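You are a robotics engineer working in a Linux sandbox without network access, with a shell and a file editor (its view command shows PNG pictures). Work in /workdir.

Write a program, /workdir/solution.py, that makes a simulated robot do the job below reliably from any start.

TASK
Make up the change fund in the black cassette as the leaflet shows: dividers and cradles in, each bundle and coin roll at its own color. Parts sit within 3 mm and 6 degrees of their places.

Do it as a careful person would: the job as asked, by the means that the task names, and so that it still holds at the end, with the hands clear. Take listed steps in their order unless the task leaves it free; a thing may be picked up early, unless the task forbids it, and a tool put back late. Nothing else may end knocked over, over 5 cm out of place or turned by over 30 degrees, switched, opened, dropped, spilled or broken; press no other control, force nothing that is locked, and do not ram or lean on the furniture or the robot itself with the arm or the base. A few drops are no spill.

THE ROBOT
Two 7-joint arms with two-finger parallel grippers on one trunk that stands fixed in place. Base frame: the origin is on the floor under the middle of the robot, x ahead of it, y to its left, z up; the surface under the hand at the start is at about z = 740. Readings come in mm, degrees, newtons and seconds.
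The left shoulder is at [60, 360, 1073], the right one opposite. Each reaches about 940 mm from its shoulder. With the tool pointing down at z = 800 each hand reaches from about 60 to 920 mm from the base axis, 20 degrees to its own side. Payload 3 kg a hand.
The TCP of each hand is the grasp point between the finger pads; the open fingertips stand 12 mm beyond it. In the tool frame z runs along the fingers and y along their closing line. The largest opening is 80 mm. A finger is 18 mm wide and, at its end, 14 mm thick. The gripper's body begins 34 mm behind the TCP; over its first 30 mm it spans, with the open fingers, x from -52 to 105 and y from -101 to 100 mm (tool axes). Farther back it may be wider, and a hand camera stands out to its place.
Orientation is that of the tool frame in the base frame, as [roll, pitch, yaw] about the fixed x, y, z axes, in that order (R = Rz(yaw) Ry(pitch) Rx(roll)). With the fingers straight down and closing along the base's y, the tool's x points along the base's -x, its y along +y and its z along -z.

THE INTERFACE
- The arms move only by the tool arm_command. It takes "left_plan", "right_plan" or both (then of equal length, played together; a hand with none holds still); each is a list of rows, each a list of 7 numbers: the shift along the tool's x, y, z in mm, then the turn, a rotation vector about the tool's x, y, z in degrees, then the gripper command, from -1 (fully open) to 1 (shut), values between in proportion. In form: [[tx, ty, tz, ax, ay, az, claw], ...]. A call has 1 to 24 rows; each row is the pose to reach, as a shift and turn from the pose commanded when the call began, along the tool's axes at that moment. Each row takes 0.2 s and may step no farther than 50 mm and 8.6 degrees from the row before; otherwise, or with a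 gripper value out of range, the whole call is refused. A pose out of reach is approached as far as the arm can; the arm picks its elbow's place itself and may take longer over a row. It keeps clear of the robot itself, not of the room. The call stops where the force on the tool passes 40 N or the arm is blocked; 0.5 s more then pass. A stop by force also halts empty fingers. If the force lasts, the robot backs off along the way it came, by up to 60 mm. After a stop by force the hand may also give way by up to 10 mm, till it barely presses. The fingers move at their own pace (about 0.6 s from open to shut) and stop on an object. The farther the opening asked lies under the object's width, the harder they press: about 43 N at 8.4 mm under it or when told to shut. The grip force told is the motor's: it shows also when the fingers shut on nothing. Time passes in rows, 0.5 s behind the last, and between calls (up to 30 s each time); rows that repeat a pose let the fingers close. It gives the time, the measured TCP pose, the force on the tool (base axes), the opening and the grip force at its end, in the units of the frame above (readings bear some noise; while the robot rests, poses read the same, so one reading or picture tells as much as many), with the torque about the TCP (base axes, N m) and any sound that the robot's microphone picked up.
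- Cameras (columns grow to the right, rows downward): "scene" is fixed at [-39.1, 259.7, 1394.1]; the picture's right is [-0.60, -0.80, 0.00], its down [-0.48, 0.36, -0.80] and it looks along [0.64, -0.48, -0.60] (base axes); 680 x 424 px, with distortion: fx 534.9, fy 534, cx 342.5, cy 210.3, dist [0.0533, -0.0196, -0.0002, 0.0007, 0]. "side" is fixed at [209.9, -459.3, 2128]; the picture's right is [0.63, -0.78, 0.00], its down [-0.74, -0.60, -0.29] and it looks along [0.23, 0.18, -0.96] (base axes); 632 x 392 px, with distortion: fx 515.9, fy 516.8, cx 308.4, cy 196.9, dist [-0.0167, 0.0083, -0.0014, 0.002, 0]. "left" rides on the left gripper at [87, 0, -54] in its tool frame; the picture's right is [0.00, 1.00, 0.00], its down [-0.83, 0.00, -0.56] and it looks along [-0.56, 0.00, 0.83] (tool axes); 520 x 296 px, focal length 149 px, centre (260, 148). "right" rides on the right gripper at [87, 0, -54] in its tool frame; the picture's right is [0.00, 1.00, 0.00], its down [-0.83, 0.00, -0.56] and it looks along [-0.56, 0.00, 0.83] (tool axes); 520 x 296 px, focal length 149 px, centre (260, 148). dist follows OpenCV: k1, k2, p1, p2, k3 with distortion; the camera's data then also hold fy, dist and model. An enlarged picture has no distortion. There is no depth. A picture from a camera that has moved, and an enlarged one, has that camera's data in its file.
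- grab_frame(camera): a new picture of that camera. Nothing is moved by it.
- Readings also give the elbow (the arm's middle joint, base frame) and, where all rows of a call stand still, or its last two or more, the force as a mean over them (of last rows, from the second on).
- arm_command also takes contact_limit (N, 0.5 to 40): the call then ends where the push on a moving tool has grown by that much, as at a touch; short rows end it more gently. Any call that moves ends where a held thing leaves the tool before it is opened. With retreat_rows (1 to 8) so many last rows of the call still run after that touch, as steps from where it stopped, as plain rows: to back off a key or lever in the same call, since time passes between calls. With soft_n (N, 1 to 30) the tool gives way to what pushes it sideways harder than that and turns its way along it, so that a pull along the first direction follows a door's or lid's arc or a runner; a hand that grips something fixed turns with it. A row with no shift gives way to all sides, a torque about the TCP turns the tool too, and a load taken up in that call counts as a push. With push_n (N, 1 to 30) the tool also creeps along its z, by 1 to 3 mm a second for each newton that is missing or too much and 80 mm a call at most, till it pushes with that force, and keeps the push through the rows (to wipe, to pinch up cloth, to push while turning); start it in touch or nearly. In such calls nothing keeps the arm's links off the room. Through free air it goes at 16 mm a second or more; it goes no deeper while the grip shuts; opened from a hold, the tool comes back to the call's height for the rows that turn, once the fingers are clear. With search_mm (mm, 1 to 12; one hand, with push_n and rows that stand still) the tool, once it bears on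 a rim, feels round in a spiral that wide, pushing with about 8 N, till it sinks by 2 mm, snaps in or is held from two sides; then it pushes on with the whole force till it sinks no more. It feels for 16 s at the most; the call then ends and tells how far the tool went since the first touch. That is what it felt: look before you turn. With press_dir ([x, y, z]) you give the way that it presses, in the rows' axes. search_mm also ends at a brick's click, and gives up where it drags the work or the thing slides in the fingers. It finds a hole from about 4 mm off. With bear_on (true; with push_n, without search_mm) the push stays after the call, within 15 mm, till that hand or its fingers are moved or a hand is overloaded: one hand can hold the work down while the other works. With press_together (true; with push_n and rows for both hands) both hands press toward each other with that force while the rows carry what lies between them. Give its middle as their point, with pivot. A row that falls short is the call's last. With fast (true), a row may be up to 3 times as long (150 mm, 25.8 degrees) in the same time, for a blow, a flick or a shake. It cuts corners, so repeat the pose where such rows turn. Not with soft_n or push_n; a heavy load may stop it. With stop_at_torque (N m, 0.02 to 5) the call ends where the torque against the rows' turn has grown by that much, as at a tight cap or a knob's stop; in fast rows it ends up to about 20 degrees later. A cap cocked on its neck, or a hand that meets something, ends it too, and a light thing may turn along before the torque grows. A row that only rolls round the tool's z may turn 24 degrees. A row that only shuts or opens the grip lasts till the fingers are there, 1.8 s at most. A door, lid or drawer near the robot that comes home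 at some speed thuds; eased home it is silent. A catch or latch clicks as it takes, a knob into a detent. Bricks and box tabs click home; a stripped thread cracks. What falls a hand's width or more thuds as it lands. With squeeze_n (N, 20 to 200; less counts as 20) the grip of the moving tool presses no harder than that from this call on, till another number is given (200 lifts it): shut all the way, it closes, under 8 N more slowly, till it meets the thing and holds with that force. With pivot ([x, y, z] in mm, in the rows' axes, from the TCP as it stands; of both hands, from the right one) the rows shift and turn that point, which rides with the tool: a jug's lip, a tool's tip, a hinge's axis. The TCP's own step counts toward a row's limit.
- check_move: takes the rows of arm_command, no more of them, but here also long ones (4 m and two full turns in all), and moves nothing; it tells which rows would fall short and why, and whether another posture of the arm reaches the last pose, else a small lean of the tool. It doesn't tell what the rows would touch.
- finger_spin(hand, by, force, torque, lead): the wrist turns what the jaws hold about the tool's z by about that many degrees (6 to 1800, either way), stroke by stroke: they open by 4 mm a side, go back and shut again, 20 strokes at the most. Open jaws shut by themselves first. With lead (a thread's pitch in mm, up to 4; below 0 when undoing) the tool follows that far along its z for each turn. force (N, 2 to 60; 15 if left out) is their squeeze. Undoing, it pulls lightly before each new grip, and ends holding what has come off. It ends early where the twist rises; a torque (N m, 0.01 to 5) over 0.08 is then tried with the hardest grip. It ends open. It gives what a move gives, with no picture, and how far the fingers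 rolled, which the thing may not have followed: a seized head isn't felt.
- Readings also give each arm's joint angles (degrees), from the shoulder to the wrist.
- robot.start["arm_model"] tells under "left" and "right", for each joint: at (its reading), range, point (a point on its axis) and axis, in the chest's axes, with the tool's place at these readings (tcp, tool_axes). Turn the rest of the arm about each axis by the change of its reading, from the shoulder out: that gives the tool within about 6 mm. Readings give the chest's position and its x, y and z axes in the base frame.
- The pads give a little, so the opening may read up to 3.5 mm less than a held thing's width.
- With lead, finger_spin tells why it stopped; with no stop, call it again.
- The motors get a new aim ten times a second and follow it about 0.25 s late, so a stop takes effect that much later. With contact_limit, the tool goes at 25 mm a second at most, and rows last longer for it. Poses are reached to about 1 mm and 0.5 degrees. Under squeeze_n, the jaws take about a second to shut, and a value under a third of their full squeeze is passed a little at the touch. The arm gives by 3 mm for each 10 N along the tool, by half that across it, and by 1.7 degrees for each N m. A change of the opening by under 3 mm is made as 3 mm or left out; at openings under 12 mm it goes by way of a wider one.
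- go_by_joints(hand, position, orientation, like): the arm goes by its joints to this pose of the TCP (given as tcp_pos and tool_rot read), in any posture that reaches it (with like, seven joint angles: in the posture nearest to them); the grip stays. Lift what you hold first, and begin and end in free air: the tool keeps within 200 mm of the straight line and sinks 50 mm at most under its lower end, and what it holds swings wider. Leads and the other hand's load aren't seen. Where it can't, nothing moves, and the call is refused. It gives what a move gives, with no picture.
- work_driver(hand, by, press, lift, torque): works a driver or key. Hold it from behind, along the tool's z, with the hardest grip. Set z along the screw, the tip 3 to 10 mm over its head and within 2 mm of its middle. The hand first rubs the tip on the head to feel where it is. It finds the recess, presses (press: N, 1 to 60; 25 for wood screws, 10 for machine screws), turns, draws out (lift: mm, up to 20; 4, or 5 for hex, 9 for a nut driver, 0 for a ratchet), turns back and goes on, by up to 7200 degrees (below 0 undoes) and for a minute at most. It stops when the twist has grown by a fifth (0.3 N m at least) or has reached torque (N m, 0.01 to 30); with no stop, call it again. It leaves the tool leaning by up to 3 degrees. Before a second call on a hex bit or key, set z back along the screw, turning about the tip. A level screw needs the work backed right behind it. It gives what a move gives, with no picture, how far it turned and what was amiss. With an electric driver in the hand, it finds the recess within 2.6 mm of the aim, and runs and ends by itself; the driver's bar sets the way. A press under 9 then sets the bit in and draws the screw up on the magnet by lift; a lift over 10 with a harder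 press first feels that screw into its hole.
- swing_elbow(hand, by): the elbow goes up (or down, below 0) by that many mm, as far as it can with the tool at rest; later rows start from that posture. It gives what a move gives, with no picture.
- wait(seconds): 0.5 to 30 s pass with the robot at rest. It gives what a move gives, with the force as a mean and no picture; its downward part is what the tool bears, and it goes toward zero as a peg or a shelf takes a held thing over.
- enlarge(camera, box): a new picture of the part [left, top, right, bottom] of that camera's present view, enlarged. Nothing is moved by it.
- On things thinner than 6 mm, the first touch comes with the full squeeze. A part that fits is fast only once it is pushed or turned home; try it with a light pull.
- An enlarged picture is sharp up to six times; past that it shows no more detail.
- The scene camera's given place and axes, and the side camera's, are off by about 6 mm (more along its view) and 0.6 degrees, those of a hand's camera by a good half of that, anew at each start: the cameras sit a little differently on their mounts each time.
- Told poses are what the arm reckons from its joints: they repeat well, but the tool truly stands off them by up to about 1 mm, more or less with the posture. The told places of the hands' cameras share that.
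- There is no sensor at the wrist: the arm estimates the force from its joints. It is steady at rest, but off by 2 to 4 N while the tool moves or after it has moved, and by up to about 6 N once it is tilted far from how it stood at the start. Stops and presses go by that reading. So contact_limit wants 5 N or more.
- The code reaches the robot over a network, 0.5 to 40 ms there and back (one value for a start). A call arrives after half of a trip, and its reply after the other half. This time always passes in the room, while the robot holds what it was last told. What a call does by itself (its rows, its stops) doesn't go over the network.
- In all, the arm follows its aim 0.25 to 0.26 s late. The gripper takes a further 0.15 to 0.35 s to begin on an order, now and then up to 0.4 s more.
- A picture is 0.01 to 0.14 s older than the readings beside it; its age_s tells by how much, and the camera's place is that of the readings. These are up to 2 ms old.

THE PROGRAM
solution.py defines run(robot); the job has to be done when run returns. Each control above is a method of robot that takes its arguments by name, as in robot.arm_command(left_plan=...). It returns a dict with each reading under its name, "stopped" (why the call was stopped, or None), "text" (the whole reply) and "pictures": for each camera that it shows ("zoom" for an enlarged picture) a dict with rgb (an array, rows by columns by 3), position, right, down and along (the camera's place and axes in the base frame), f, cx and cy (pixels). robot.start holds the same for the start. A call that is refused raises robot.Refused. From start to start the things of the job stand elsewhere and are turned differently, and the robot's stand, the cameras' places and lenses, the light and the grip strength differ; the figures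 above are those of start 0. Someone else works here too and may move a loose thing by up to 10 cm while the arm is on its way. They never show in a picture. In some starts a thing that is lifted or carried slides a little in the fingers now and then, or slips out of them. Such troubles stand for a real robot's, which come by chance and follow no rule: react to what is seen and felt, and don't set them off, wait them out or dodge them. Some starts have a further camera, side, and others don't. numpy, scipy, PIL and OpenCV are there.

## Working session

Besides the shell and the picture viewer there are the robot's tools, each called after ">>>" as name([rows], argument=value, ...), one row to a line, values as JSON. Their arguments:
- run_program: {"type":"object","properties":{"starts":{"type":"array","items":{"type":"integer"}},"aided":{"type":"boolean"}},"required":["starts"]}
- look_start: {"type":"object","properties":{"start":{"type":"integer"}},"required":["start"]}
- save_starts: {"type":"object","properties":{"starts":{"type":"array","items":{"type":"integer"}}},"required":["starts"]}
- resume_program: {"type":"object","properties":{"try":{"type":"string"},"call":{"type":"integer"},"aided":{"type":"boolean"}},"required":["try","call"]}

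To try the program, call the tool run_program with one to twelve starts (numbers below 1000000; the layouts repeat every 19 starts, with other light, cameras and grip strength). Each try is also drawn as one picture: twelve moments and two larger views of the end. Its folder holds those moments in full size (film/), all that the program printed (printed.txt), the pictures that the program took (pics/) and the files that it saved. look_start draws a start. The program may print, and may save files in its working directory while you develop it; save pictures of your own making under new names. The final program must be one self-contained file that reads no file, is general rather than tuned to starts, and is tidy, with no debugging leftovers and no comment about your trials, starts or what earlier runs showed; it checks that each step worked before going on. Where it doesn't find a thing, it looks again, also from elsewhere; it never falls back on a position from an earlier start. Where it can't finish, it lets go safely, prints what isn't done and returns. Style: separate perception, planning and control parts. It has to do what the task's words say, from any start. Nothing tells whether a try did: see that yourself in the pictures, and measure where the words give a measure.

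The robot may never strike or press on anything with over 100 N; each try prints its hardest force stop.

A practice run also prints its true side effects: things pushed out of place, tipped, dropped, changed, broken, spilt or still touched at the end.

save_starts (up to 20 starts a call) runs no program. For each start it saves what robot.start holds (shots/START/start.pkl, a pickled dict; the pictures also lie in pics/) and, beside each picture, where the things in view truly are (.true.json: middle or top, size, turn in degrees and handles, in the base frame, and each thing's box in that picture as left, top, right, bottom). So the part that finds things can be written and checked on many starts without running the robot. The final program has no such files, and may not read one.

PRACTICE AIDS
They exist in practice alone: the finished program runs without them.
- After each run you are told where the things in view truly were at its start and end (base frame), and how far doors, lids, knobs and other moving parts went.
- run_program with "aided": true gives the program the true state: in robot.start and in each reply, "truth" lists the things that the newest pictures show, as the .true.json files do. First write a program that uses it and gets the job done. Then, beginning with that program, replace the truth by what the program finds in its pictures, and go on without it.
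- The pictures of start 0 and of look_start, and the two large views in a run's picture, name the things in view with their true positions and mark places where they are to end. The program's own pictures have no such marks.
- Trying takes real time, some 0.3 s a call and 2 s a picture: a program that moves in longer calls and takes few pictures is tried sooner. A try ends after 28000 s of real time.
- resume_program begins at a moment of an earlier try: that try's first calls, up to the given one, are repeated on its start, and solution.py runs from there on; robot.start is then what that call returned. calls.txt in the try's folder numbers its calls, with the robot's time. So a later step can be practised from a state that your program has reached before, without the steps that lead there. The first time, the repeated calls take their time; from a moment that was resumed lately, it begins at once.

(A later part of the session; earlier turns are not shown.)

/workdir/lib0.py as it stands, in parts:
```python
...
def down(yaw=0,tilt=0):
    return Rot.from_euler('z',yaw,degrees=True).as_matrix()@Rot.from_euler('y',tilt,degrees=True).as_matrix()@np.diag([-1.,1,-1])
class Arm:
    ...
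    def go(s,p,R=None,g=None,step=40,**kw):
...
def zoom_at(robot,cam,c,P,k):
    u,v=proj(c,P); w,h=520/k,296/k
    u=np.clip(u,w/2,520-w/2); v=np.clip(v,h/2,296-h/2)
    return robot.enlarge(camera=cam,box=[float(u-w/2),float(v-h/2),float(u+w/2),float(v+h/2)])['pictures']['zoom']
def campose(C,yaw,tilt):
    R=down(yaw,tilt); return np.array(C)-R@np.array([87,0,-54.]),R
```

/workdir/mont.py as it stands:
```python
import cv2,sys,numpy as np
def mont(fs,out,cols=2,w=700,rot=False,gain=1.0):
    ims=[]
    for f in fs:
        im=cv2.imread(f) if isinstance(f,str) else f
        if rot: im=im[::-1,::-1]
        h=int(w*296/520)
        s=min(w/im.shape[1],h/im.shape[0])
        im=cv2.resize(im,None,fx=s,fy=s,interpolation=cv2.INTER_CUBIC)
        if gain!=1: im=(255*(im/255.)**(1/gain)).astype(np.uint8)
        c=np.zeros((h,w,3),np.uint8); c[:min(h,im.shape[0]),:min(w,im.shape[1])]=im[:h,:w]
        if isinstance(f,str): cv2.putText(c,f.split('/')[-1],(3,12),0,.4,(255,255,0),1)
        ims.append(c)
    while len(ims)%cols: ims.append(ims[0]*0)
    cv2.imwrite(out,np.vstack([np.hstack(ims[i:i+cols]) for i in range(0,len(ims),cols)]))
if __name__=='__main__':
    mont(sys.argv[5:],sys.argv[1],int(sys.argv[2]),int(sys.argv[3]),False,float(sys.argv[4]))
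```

View /workdir/v/a.png

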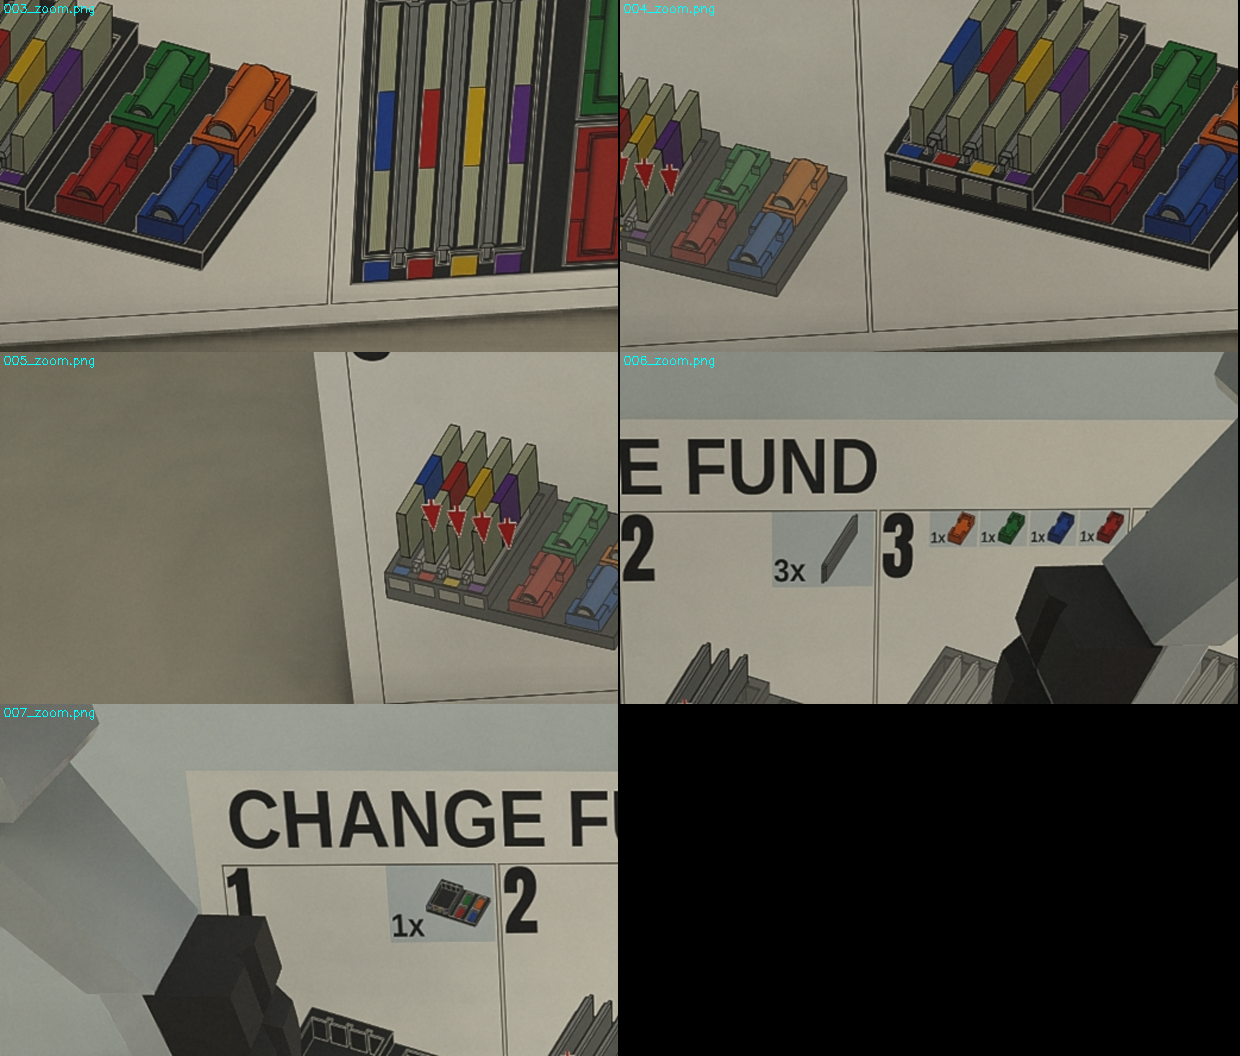

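View /workdir/v/b.png

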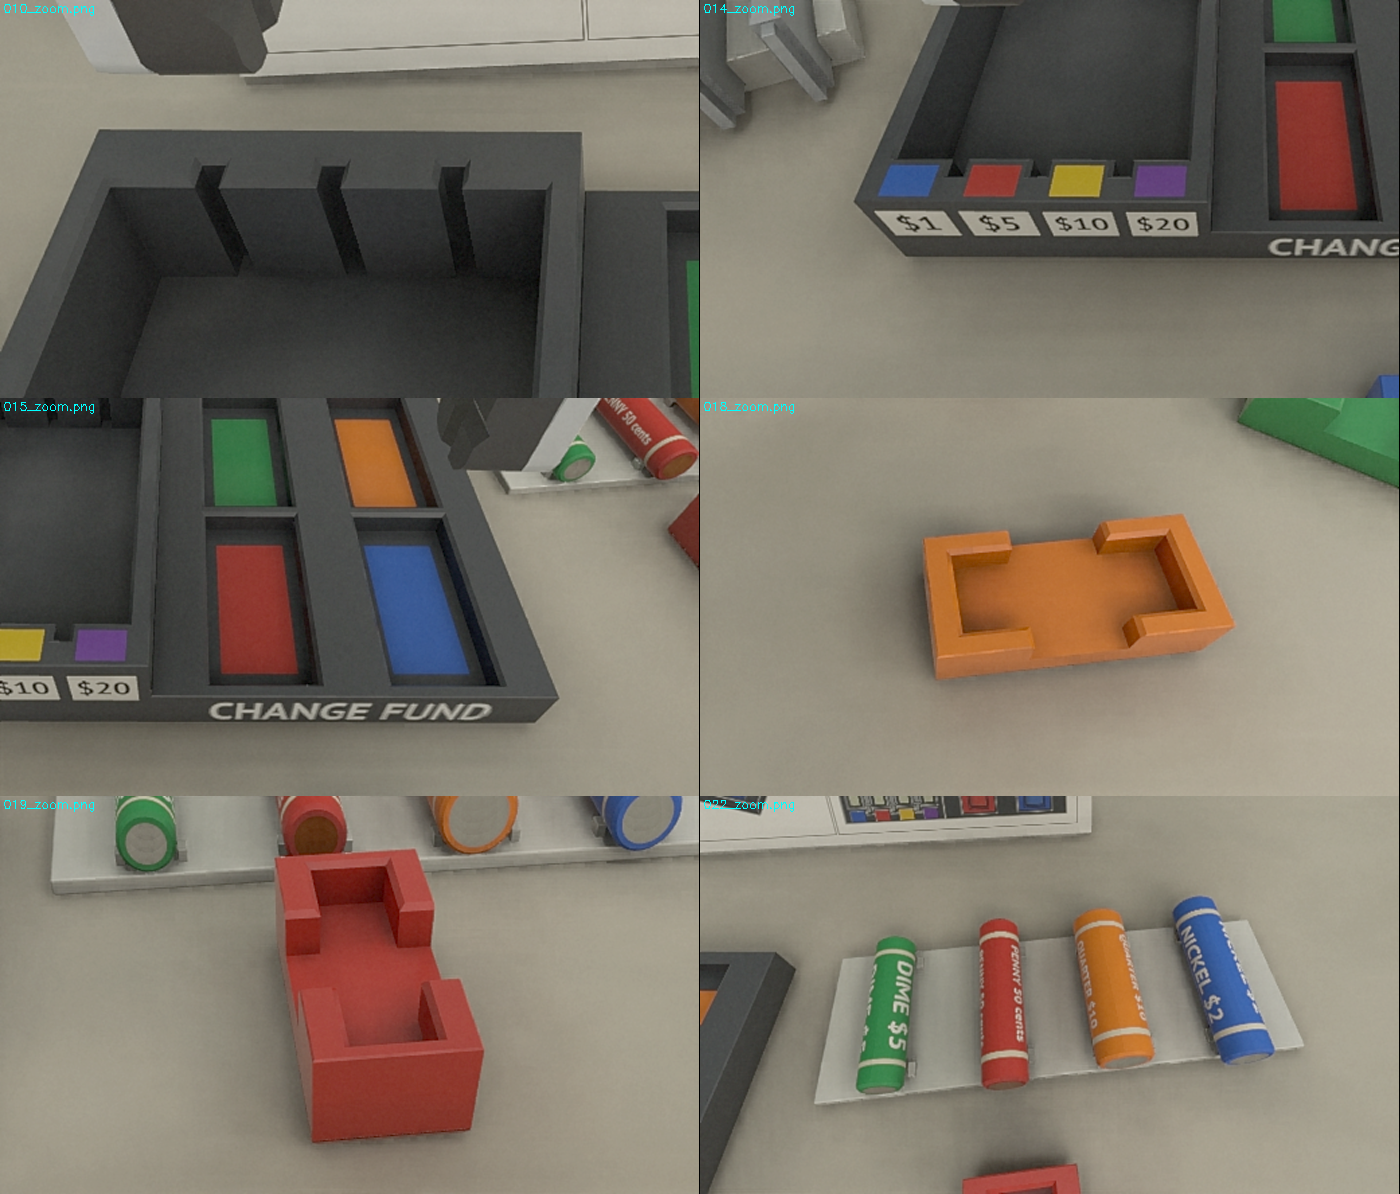

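View /workdir/v/c.png

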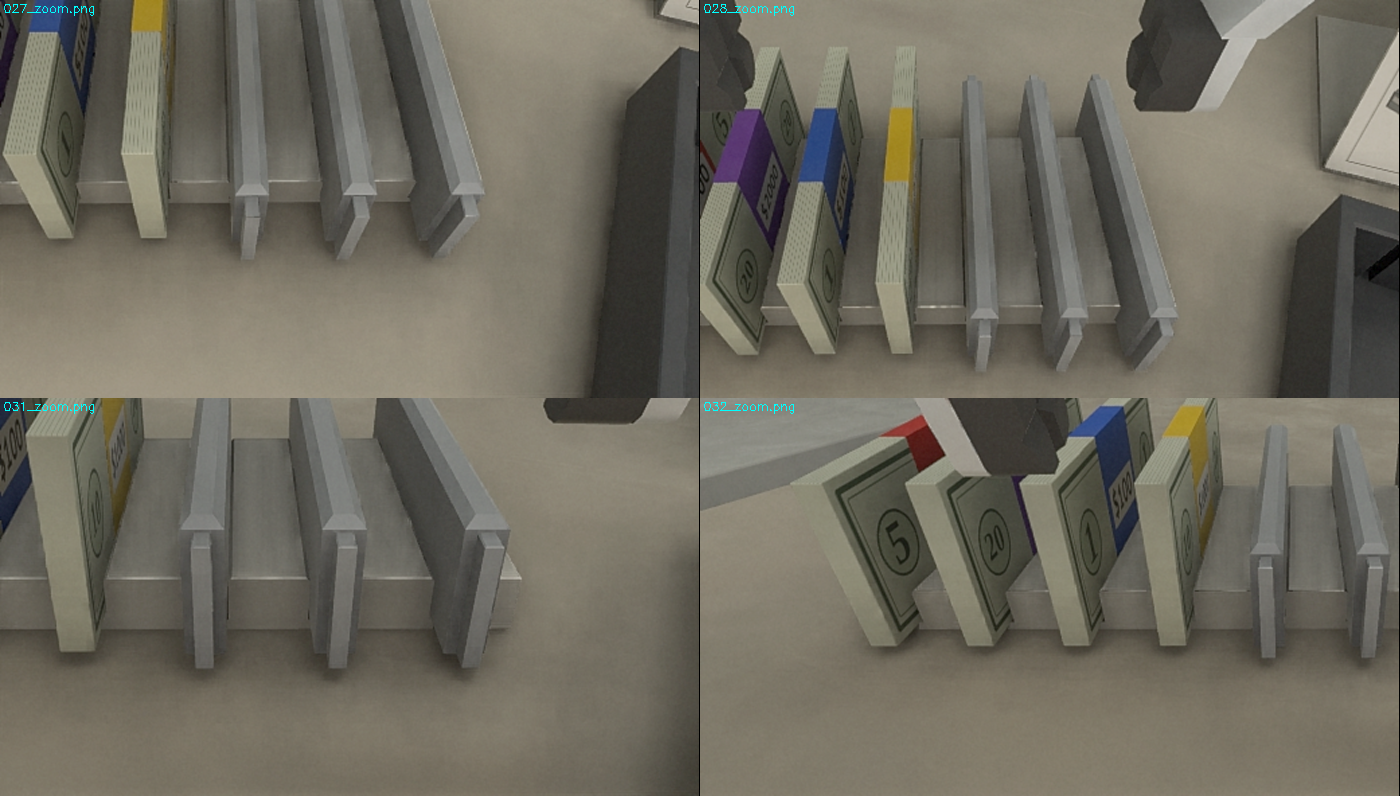

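```bash
cd /workdir; python3 - <<'E'
import json,glob,pickle,numpy as np
for s in range(19):
    th={}
    for f in sorted(glob.glob(f'shots/{s}/pics/*.true.json')):
        for t in json.load(open(f))['things']: th[(t['name'],tuple(t['centre']))]=t
    st=pickle.load(open(f'shots/{s}/start.pkl','rb'))
    R=[np.hypot(t['centre'][0]-60,t['centre'][1]+360) for t in th.values() if 'roll' in t['name']]
    C=[np.hypot(t['centre'][0]-60,t['centre'][1]+360) for t in th.values() if 'cradle' in t['name']]
    L=[np.hypot(t['centre'][0]-60,t['centre'][1]-360) for t in th.values() if 'divider' in t['name'] or 'bundle' in t['name']]
    p=st['pictures']
    print(s,len(R),len(C),len(L),'roll',int(max(R)),'cradle',int(min(C)),int(max(C)),'left',int(max(L)),[t['yaw'] for t in th.values() if 'ten' in t['name']],p['left']['f'],p['right']['f'],p['left']['rgb'].shape,p['left']['cx'],p['left'].get('dist'),p['scene']['rgb'].shape,st['arm_model']['left']['point'][0],st['left_tool_rot'],st['right_tool_rot'])
E
cat > solution.py <<E
$(cat lib0.py)
def run(robot):
    r=Arm(robot,'right'); l=Arm(robot,'left')
    def shot(a,C,yaw,tilt,targets):
        p,R=campose(C,yaw,tilt); a.go(p,R); robot.wait(seconds=0.5)
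        c=robot.grab_frame(camera=a.h)['pictures'][a.h]
        for P,k in targets: zoom_at(robot,a.h,c,P,k)
    l.go([500,400,1060])
    shot(r,[500,-130,1000],0,0,[([600,-130,760],1.6),([540,-60,780],5),([715,-60,780],6),([570,-190,750],4)])
    shot(r,[600,-130,1000],0,25,[([625,-130,760],1.6),([540,-60,780],5),([715,-60,780],5),([670,-190,750],4)])
    shot(r,[560,-280,980],50,0,[([625,-130,760],1.6),([540,-60,780],6),([715,-60,780],6),([570,-190,750],3)])
    shot(r,[520,-30,980],-45,0,[([625,-130,760],1.5),([540,-60,780],4),([715,-60,780],5),([570,-190,750],4)])
    shot(r,[625,-260,950],90,0,[([625,-130,760],1.3),([540,-60,780],5),([715,-60,780],5)])
    shot(r,[520,-60,900],0,0,[([600,-60,770],1.5),([535,-60,780],3),([715,-60,780],4)])
    for C,yaw in (([480,-420,900],0),([560,-490,900],90)):
        shot(r,C,yaw,0,[([592,-392,753],3.5),([502,-567,753],2.5) if yaw==0 else ([708,-400,753],2)])
    shot(r,[350,-190,900],0,0,[([427,-190,753],3)])
    shot(r,[427,-270,900],90,0,[([427,-190,753],3)])
    shot(r,[340,-423,900],0,0,[([421,-423,753],3)])
    shot(r,[430,-567,900],0,0,[([502,-567,753],3)])
    # fingers of the left hand, seen by the right camera
    l.go([560,60,1000],down(90),g=0.7)
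    for g in (0.7,1,0.55,0.4):
        o=l.go(l.p,g=g); o=robot.wait(seconds=1.5); print('open',g,o['left_opening'])
    l.go(l.p,g=0.7);o=robot.wait(seconds=1.5); print(o['text'])
    shot(r,[560,-190,1020],90,-56,[([560,60,1020],4),([560,60,1050],1.5)])
    l.go(l.p,down(0)); o=robot.wait(seconds=1); print(o['text'])
    c=robot.grab_frame(camera='right')['pictures']['right']; zoom_at(robot,'right',c,[540,60,1030],2)
    r.go([500,-300,1020],r.R); r.go([500,-350,1020],down(0))
    robot.grab_frame(camera='left')
    l.go(l.p,g=-1)
    shot(l,[520,150,980],26,0,[([630,200,770],1.5),([590,100,780],5)])
    shot(l,[650,20,950],90,0,[([630,200,770],1.5),([600,80,780],4),([760,150,780],4)])
    shot(l,[500,300,950],-30,0,[([630,200,770],1.5)])
    for d in ([0.3,0,0],[0,0.3,0],[0,0.3,0],[0,-0.3,0],[0,0,-0.5],[0.3,0,0],[0,0,0],[0,0,0],[-0.5,0,0],[0,1,0],[0,0,-20],[0,0,-20]):
        l.go(l.p+d); print('  cmd',l.p.round(1))
E
```

```text
0 4 4 7 roll 707 cradle 341 599 left 627 [-1.0] 149.0 149.0 (296, 520, 3) 260.0 None (424, 680, 3) [60.0, 360.0, 0.0] [180.0, 0.0, -179.9] [179.9, -0.1, 179.9]
1 4 4 7 roll 712 cradle 424 581 left 508 [-7.0] 149.0 149.0 (296, 520, 3) 260.0 None (424, 680, 3) [60.0, 360.0, 0.0] [180.0, -0.1, -180.0] [-180.0, 0.1, 180.0]
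2 4 4 7 roll 688 cradle 467 555 left 555 [-10.0] 149.0 149.0 (296, 520, 3) 260.0 None (424, 680, 3) [60.0, 360.0, 0.0] [-180.0, 0.0, -180.0] [-180.0, 0.0, 180.0]
3 4 4 7 roll 667 cradle 366 532 left 672 [26.0] 149.0 149.0 (296, 520, 3) 260.0 None (424, 680, 3) [60.0, 360.0, 0.0] [179.9, 0.0, 180.0] [-180.0, 0.0, -180.0]
4 4 4 7 roll 722 cradle 396 559 left 717 [-28.0] 149.0 149.0 (296, 520, 3) 260.0 None (424, 680, 3) [60.0, 360.0, 0.0] [180.0, 0.0, -179.9] [179.9, 0.0, -180.0]
5 4 4 7 roll 743 cradle 377 616 left 744 [13.0] 149.0 149.0 (296, 520, 3) 260.0 None (424, 680, 3) [60.0, 360.0, 0.0] [180.0, 0.0, -179.9] [180.0, 0.0, -179.9]
6 4 4 7 roll 769 cradle 507 629 left 728 [17.0] 149.0 149.0 (296, 520, 3) 260.0 None (424, 680, 3) [60.0, 360.0, 0.0] [-180.0, 0.0, 180.0] [-180.0, -0.1, 180.0]
7 4 4 7 roll 715 cradle 498 574 left 673 [-3.0] 149.0 149.0 (296, 520, 3) 260.0 None (424, 680, 3) [60.0, 360.0, 0.0] [-180.0, 0.0, 180.0] [180.0, 0.0, -180.0]
8 4 4 7 roll 798 cradle 479 650 left 659 [4.0] 149.0 149.0 (296, 520, 3) 260.0 None (424, 680, 3) [60.0, 360.0, 0.0] [-180.0, 0.0, 180.0] [-180.0, -0.1, -180.0]
9 4 4 7 roll 674 cradle 398 553 left 583 [3.0] 149.0 149.0 (296, 520, 3) 260.0 None (424, 680, 3) [60.0, 360.0, 0.0] [-180.0, 0.0, -180.0] [-180.0, 0.0, -179.9]
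10 4 4 7 roll 735 cradle 477 616 left 596 [9.0] 149.0 149.0 (296, 520, 3) 260.0 None (424, 680, 3) [60.0, 360.0, 0.0] [180.0, 0.0, 180.0] [-180.0, 0.0, -180.0]
11 4 4 7 roll 690 cradle 322 596 left 658 [-16.0] 149.0 149.0 (296, 520, 3) 260.0 None (424, 680, 3) [60.0, 360.0, 0.0] [-180.0, 0.0, -180.0] [180.0, 0.0, 180.0]
12 4 4 7 roll 681 cradle 376 541 left 640 [-15.0] 149.0 149.0 (296, 520, 3) 260.0 None (424, 680, 3) [60.0, 360.0, 0.0] [180.0, 0.0, 180.0] [180.0, 0.0, -180.0]
13 4 4 7 roll 744 cradle 368 562 left 670 [-11.0] 149.0 149.0 (296, 520, 3) 260.0 None (424, 680, 3) [60.0, 360.0, 0.0] [-180.0, 0.0, 180.0] [180.0, 0.0, 179.9]
14 4 4 7 roll 764 cradle 517 592 left 712 [7.0] 149.0 149.0 (296, 520, 3) 260.0 None (424, 680, 3) [60.0, 360.0, 0.0] [-180.0, 0.0, 180.0] [179.9, 0.0, -179.9]
15 4 4 7 roll 858 cradle 542 720 left 768 [18.0] 149.0 149.0 (296, 520, 3) 260.0 None (424, 680, 3) [60.0, 360.0, 0.0] [-180.0, 0.0, 180.0] [-180.0, 0.1, -179.9]
16 4 4 7 roll 746 cradle 427 563 left 674 [-11.0] 149.0 149.0 (296, 520, 3) 260.0 None (424, 680, 3) [60.0, 360.0, 0.0] [-180.0, 0.0, -180.0] [-180.0, 0.0, 180.0]
17 4 4 7 roll 689 cradle 398 565 left 625 [4.0] 149.0 149.0 (296, 520, 3) 260.0 None (424, 680, 3) [60.0, 360.0, 0.0] [179.9, 0.0, 180.0] [180.0, 0.0, -180.0]
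18 4 4 7 roll 722 cradle 453 599 left 621 [-3.0] 149.0 149.0 (296, 520, 3) 260.0 None (424, 680, 3) [60.0, 360.0, 0.0] [180.0, 0.0, -180.0] [180.0, 0.0, 180.0]
```

>>> run_program(starts=[3], aided=true)

```text
start 3: the program ran to its end; ended at 101 s after 118 calls; force stops 0; side effects: none; picture: runs/004_start3/film.png
truly, at the start (base frame, mm): bill divider middle [683.0, 107.0, 767.0], turned 26.0 degrees; bill divider middle [666.0, 141.0, 767.0], turned 26.0 degrees; bill divider middle [649.0, 175.0, 767.0], turned 26.0 degrees; one dollar bundle middle [615.0, 243.0, 778.0], turned 26.0 degrees; five dollar bundle middle [582.0, 311.0, 778.0], turned 26.0 degrees; ten dollar bundle middle [632.0, 209.0, 778.0], turned 26.0 degrees; twenty dollar bundle middle [599.0, 277.0, 778.0], turned 26.0 degrees; red coin cradle middle [592.0, -392.0, 753.0], turned -83.0 degrees; penny roll middle [705.0, -374.0, 755.0], turned -83.0 degrees; blue coin cradle middle [427.0, -190.0, 753.0], turned 91.0 degrees; nickel roll middle [717.0, -477.0, 756.0], turned -83.0 degrees; green coin cradle middle [502.0, -567.0, 753.0], turned -34.0 degrees; dime roll middle [699.0, -323.0, 754.0], turned -83.0 degrees; orange coin cradle middle [421.0, -423.0, 753.0], turned 6.0 degrees; quarter roll middle [711.0, -425.0, 757.0], turned -83.0 degrees; change fund cassette middle [625.0, -130.0, 761.0], turned -90.0 degrees
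truly, at the end (base frame, mm): bill divider middle [683.0, 107.0, 767.0], turned 26.0 degrees; bill divider middle [666.0, 141.0, 767.0], turned 26.0 degrees; bill divider middle [649.0, 175.0, 767.0], turned 26.0 degrees; one dollar bundle middle [615.0, 243.0, 778.0], turned 26.0 degrees; five dollar bundle middle [582.0, 311.0, 778.0], turned 26.0 degrees; ten dollar bundle middle [632.0, 209.0, 778.0], turned 26.0 degrees; twenty dollar bundle middle [599.0, 277.0, 778.0], turned 26.0 degrees; red coin cradle middle [592.0, -392.0, 753.0], turned -83.0 degrees; penny roll middle [705.0, -374.0, 755.0], turned -83.0 degrees; blue coin cradle middle [427.0, -190.0, 753.0], turned 91.0 degrees; nickel roll middle [717.0, -477.0, 756.0], turned -83.0 degrees; green coin cradle middle [502.0, -567.0, 753.0], turned -34.0 degrees; dime roll middle [699.0, -323.0, 754.0], turned -83.0 degrees; orange coin cradle middle [421.0, -423.0, 753.0], turned 6.0 degrees; quarter roll middle [711.0, -425.0, 757.0], turned -83.0 degrees; bill rack middle [632.0, 209.0, 750.0], turned 26.0 degrees
t_torque: [0.06, 0.2, -0.05]
right_opening: 80.0
right_gripper_force: 0.2
right_joint angles: [-22.5, 15.4, -1.8, 137.1, 0.8, 27.5, -25.0]
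right_elbow: [209.8, -424.9, 1356.0]
chest position: [-0.1, 0.1, 1072.9]
chest axes: [[1.0, 0.0, 0.0], [0.0, 1.0, 0.0], [0.0, 0.0, 1.0]]
68.2 None [559.9, -98.1, 1061.6] [179.9, 56.0, -90.1] []
72.2 None [560.5, 60.3, 1000.0] [-179.9, -0.1, 179.9] []
t: 73.7
left_tcp_pos: [560.5, 60.2, 999.9]
left_tool_rot: [-179.9, -0.1, -179.9]
left_wrist_force: [-1.0, -0.7, -0.2]
left_mean force: [-0.91, -0.64, -0.24]
left_wrist_torque: [-0.03, -0.19, 0.1]
left_opening: 12.0
left_gripper_force: 0.0
left_joint angles: [37.2, 10.4, -6.6, 116.1, 1.6, 53.6, 29.9]
left_elbow: [175.1, 283.9, 1369.1]
right_tcp_pos: [560.0, -98.0, 1061.6]
right_tool_rot: [179.9, 56.0, -90.2]
right_wrist_force: [0.5, 1.8, -0.6]
right_mean force: [0.48, 1.85, -0.53]
right_wrist_torque: [-0.08, 0.19, 0.03]
right_opening: 80.0
right_gripper_force: 0.0
right_joint angles: [-8.2, 0.8, 23.4, 128.1, 69.2, 58.5, -118.1]
right_elbow: [143.9, -339.1, 1388.2]
chest position: [-0.1, 0.1, 1072.9]
chest axes: [[1.0, 0.0, 0.0], [0.0, 1.0, 0.0], [0.0, 0.0, 1.0]]
76.2 None [500.3, -299.5, 1020.3] [179.9, 56.0, -90.1] []
79.4 None [500.9, -350.3, 1020.2] [-179.9, -0.1, -180.0] []
80.9 None [560.4, 60.3, 1000.0] [-179.9, -0.1, -179.8] []
82.9 None [597.8, 187.3, 925.8] [179.9, 0.0, -154.1] []
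86.1 None [649.9, 105.9, 896.0] [179.8, 0.1, -89.8] []
90.6 None [575.1, 255.6, 896.2] [-179.8, 0.0, 149.7] []
92.5 None [575.5, 255.1, 896.0] [-179.8, -0.1, 149.9] []
  cmd [575.6 256.5 896. ]
93.2 None [575.5, 255.3, 896.1] [-179.8, -0.1, 150.0] []
  cmd [575.6 256.8 896. ]
93.9 None [576.2, 256.3, 896.2] [-179.8, -0.1, 150.0] []
  cmd [575.6 257.1 896. ]
94.6 None [576.2, 256.3, 896.1] [-179.8, -0.1, 149.9] []
  cmd [575.6 256.8 896. ]
95.3 None [576.2, 256.3, 896.2] [-179.8, -0.1, 149.9] []
  cmd [575.6 256.8 895.5]
96.0 None [576.2, 256.3, 896.2] [-179.8, -0.1, 149.9] []
  cmd [575.9 256.8 895.5]
96.8 None [576.2, 256.3, 896.2] [-179.8, -0.1, 149.9] []
  cmd [575.9 256.8 895.5]
97.5 None [576.2, 256.3, 896.2] [-179.8, -0.1, 149.9] []
  cmd [575.9 256.8 895.5]
98.2 None [575.6, 255.4, 896.2] [-179.8, -0.1, 149.9] []
  cmd [575.4 256.8 895.5]
98.9 None [575.1, 256.7, 895.3] [-179.8, 0.0, 150.0] []
  cmd [575.4 257.8 895.5]
99.7 None [575.0, 256.9, 875.6] [-179.8, -0.1, 149.9] []
  cmd [575.4 257.8 875.5]
100.6 None [575.6, 257.1, 855.8] [-179.8, 0.0, 149.9] []
  cmd [575.4 257.8 855.5]
```

```bash
cd /workdir; grep open runs/004_start3/printed.txt | grep -v _open; ls runs/004_start3/pics | grep png | tr '\n' ' '; python3 -c "
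from mont import *;import glob
fs=sorted(glob.glob('runs/004_start3/pics/*.png'))
fs=[f for f in fs if 76<=int(f.split('/')[-1][:3])<=89 and 'right' not in f];print(fs)
mont(fs[:4],'v/a.png',2,780,True,1.2)"
```

```text
open 0.7 11.8
open 1 0.0
open 0.55 18.1
open 0.4 23.9
000_left.png 000_right.png 000_scene.png 000_side.png 004_right.png 005_zoom.png 006_zoom.png 008_zoom.png 009_zoom.png 012_right.png 013_zoom.png 014_zoom.png 015_zoom.png 016_zoom.png 020_right.png 021_zoom.png 022_zoom.png 023_zoom.png 024_zoom.png 027_right.png 028_zoom.png 029_zoom.png 030_zoom.png 031_zoom.png 035_right.png 036_zoom.png 037_zoom.png 038_zoom.png 041_right.png 042_zoom.png 043_zoom.png 044_zoom.png 048_right.png 049_zoom.png 050_zoom.png 054_right.png 055_zoom.png 056_zoom.png 059_right.png 060_zoom.png 064_right.png 065_zoom.png 068_right.png 069_zoom.png 073_right.png 074_zoom.png 092_right.png 093_zoom.png 094_zoom.png 098_right.png 099_zoom.png 103_left.png 107_left.png 108_zoom.png 109_zoom.png 113_left.png 114_zoom.png 115_zoom.png 116_zoom.png 120_left.png 121_zoom.png []Traceback (most recent call last):
  File "<string>", line 5, in <module>
    mont(fs[:4],'v/a.png',2,780,True,1.2)
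    ~~~~^^^^^^^^^^^^^^^^^^^^^^^^^^^^^^^^^
  File "/workdir/mont.py", line 15, in mont
    cv2.imwrite(out,np.vstack([np.hstack(ims[i:i+cols]) for i in range(0,len(ims),cols)]))
                    ~~~~~~~~~^^^^^^^^^^^^^^^^^^^^^^^^^^^^^^^^^^^^^^^^^^^^^^^^^^^^^^^^^^^^
    return _nx.concatenate(arrs, 0, dtype=dtype, casting=casting)
           ~~~~~~~~~~~~~~~^^^^^^^^^^^^^^^^^^^^^^^^^^^^^^^^^^^^^^^
ValueError: need at least one array to concatenate
```

View /workdir/v/a.png

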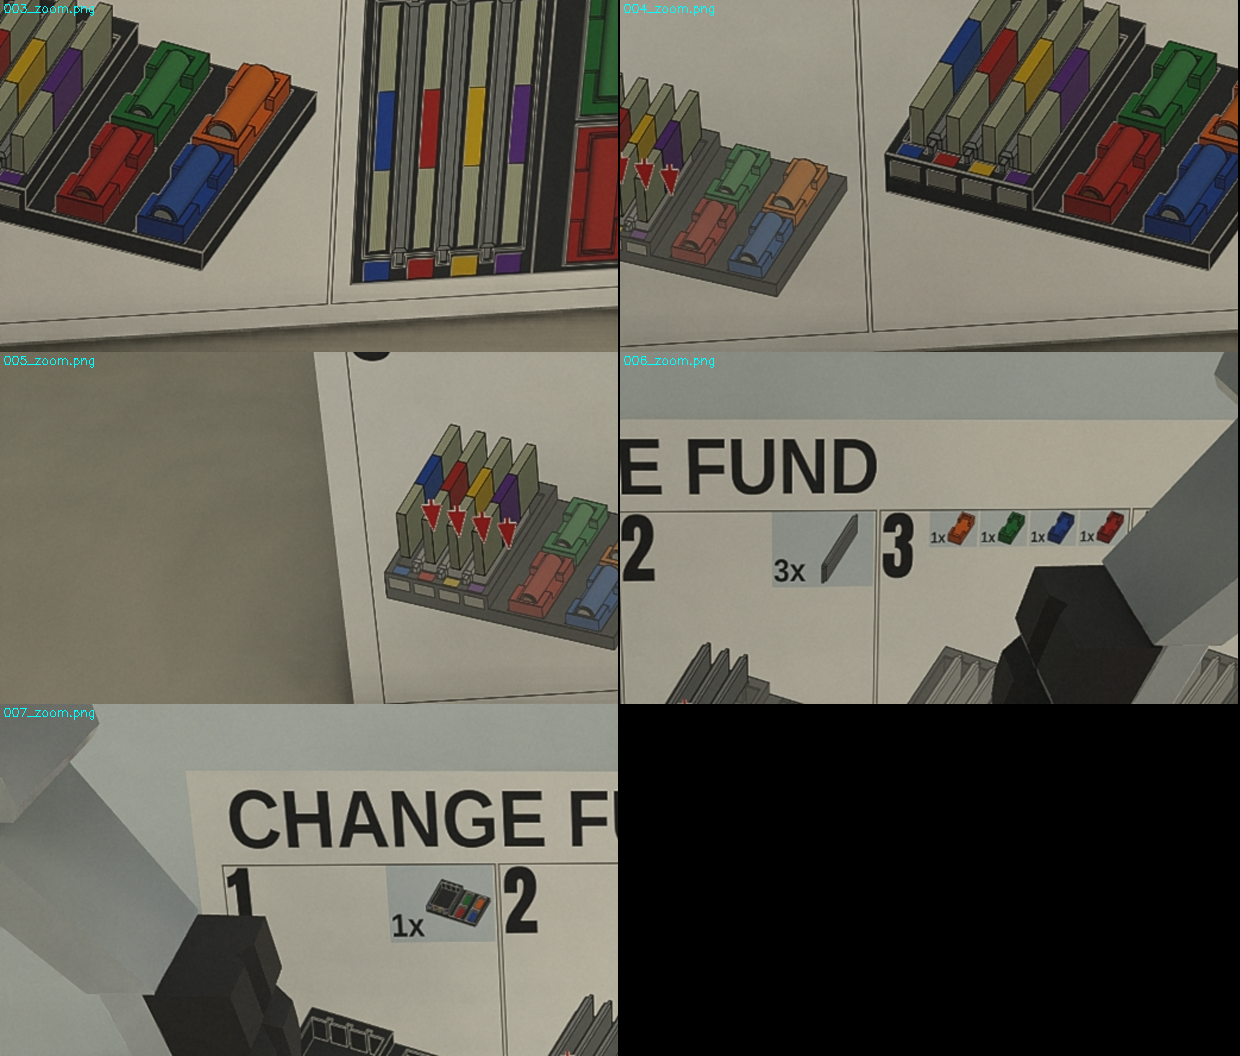

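```bash
cd /workdir; cat > dev.py <<'E'
import cv2,json,numpy as np,glob
def load(f):
    c=json.load(open(f[:-4]+'.json'))
    for k in('position','right','down','along'): c[k]=np.array(c[k])
    c['rgb']=cv2.imread(f)[:,:,::-1].copy(); return c
def ortho(c,O,ex,ey,xr,yr,s,grid=10,gain=1.3):
    xs=np.arange(xr[0],xr[1],1/s); ys=np.arange(yr[0],yr[1],1/s)
    X,Y=np.meshgrid(xs,ys)
    P=np.array(O,float)+X[...,None]*np.array(ex,float)+Y[...,None]*np.array(ey,float)-c['position']
    z=P@c['along']; u=c['cx']+c['f']*(P@c['right'])/z; v=c['cy']+c['f']*(P@c['down'])/z
    im=cv2.remap(c['rgb'][:,:,::-1].copy(),(u-.5).astype('f'),(v-.5).astype('f'),cv2.INTER_CUBIC)
    im=(255*(im/255.)**(1/gain)).astype(np.uint8)
    if grid:
        for x in np.arange(np.ceil(xr[0]/grid)*grid,xr[1],grid):
            i=int((x-xr[0])*s); im[::4,i]=(0,255,255); cv2.putText(im,'%d'%x,(i+1,10),0,.33,(0,255,255),1)
        for y in np.arange(np.ceil(yr[0]/grid)*grid,yr[1],grid):
            i=int((y-yr[0])*s); im[i,::4]=(0,255,255); cv2.putText(im,'%d'%y,(0,i+10),0,.33,(0,255,255),1)
    return im
E
grep -B0 -A3 "^t: 6[0-9]" runs/004_start3/printed.txt; python3 -c "
from dev import *
d='runs/004_start3/pics/'
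a=ortho(load(d+'094_zoom.png'),[560,60-5,1000],[1,0,0],[0,0,-1],(-110,110),(-100,25),3.5)
b=ortho(load(d+'099_zoom.png'),[560,60-20,1000],[1,0,0],[0,0,-1],(-110,110),(-100,25),3.5)
c=ortho(load(d+'093_zoom.png'),[560,60-9,1000],[1,0,0],[0,0,-1],(-55,55),(-45,17.5),7,5)
e=cv2.resize(cv2.imread(d+'103_left.png')[::-1,::-1],(a.shape[1],a.shape[0]))
cv2.imwrite('v/a.png',np.vstack([np.hstack([a,b]),np.hstack([c,e])]))"
```

```text
t: 64.4
left_tcp_pos: [560.8, 60.1, 1000.2]
left_tool_rot: [-179.9, 0.0, -90.1]
left_wrist_force: [0.1, -0.5, -0.8]
```

View /workdir/v/a.png

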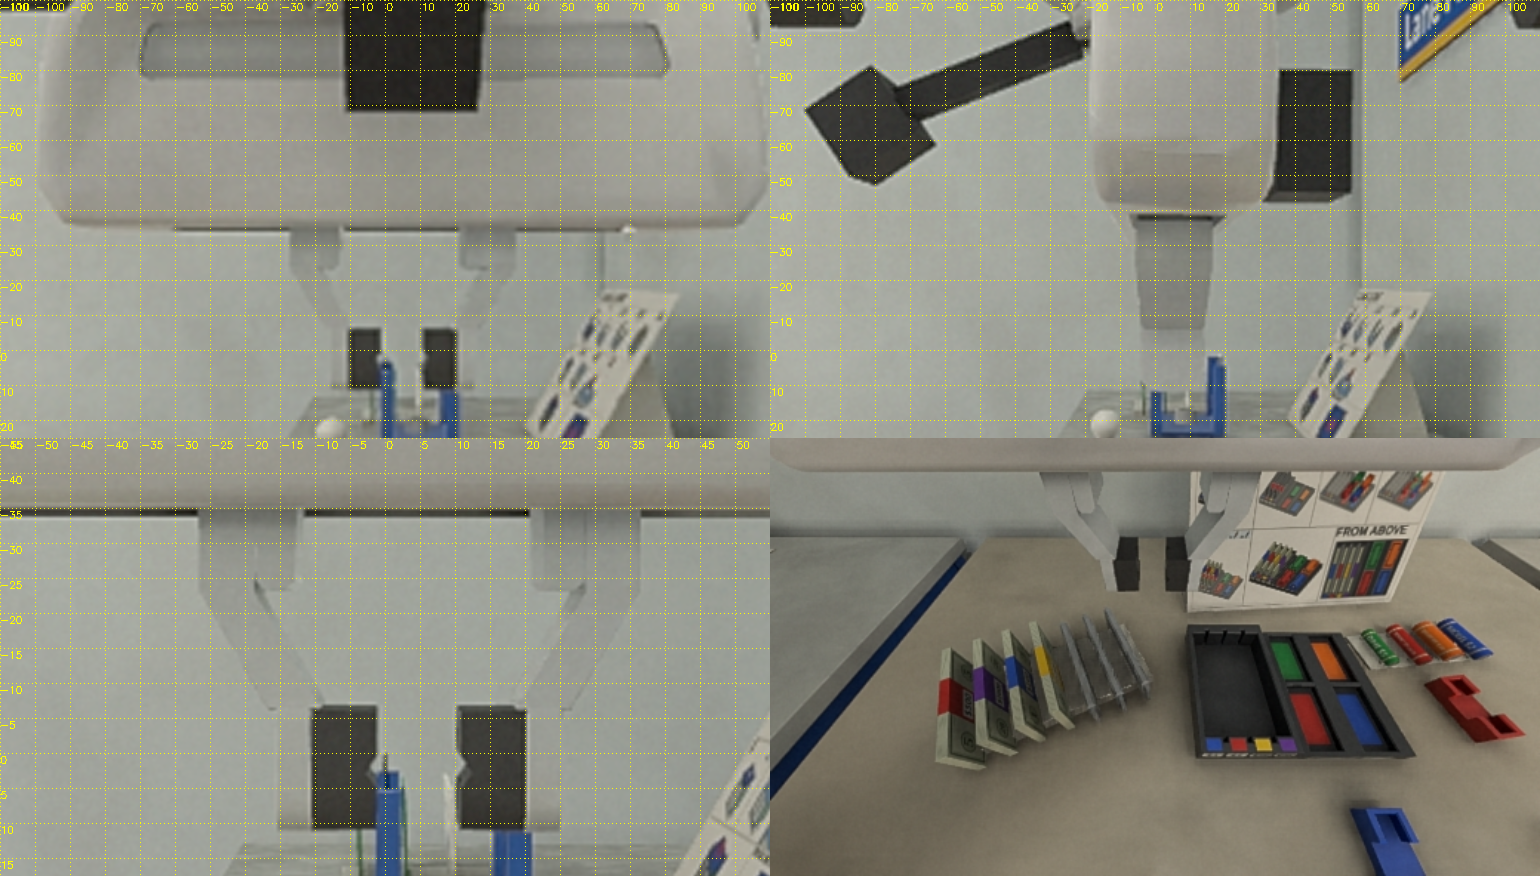

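```bash
cd /workdir; python3 -c "
from dev import *
d='runs/004_start3/pics/'
# cassette frame: x ahead, y left
O=[625,-130,782]
c=load(d+'013_zoom.png')
a=ortho(c,O,[0,-1,0],[-1,0,0],(-145,145),(-110,110),2.7,20,1.8)
b=ortho(c,[625,-130,758],[0,-1,0],[-1,0,0],(-145,145),(-110,110),2.7,20,1.8)
e=ortho(load(d+'014_zoom.png'),O,[0,-1,0],[-1,0,0],(-140,-10),(70,110),6,10,1.8)
f=ortho(load(d+'044_zoom.png'),O,[0,-1,0],[-1,0,0],(-140,-10),(-110,-70),6,10,1.8)
g=np.hstack([e,f]); t=np.hstack([a,b]); g=cv2.resize(g,(t.shape[1],g.shape[0]))
cv2.imwrite('v/a.png',np.vstack([t,g]))"
```

```text
(no output)
```

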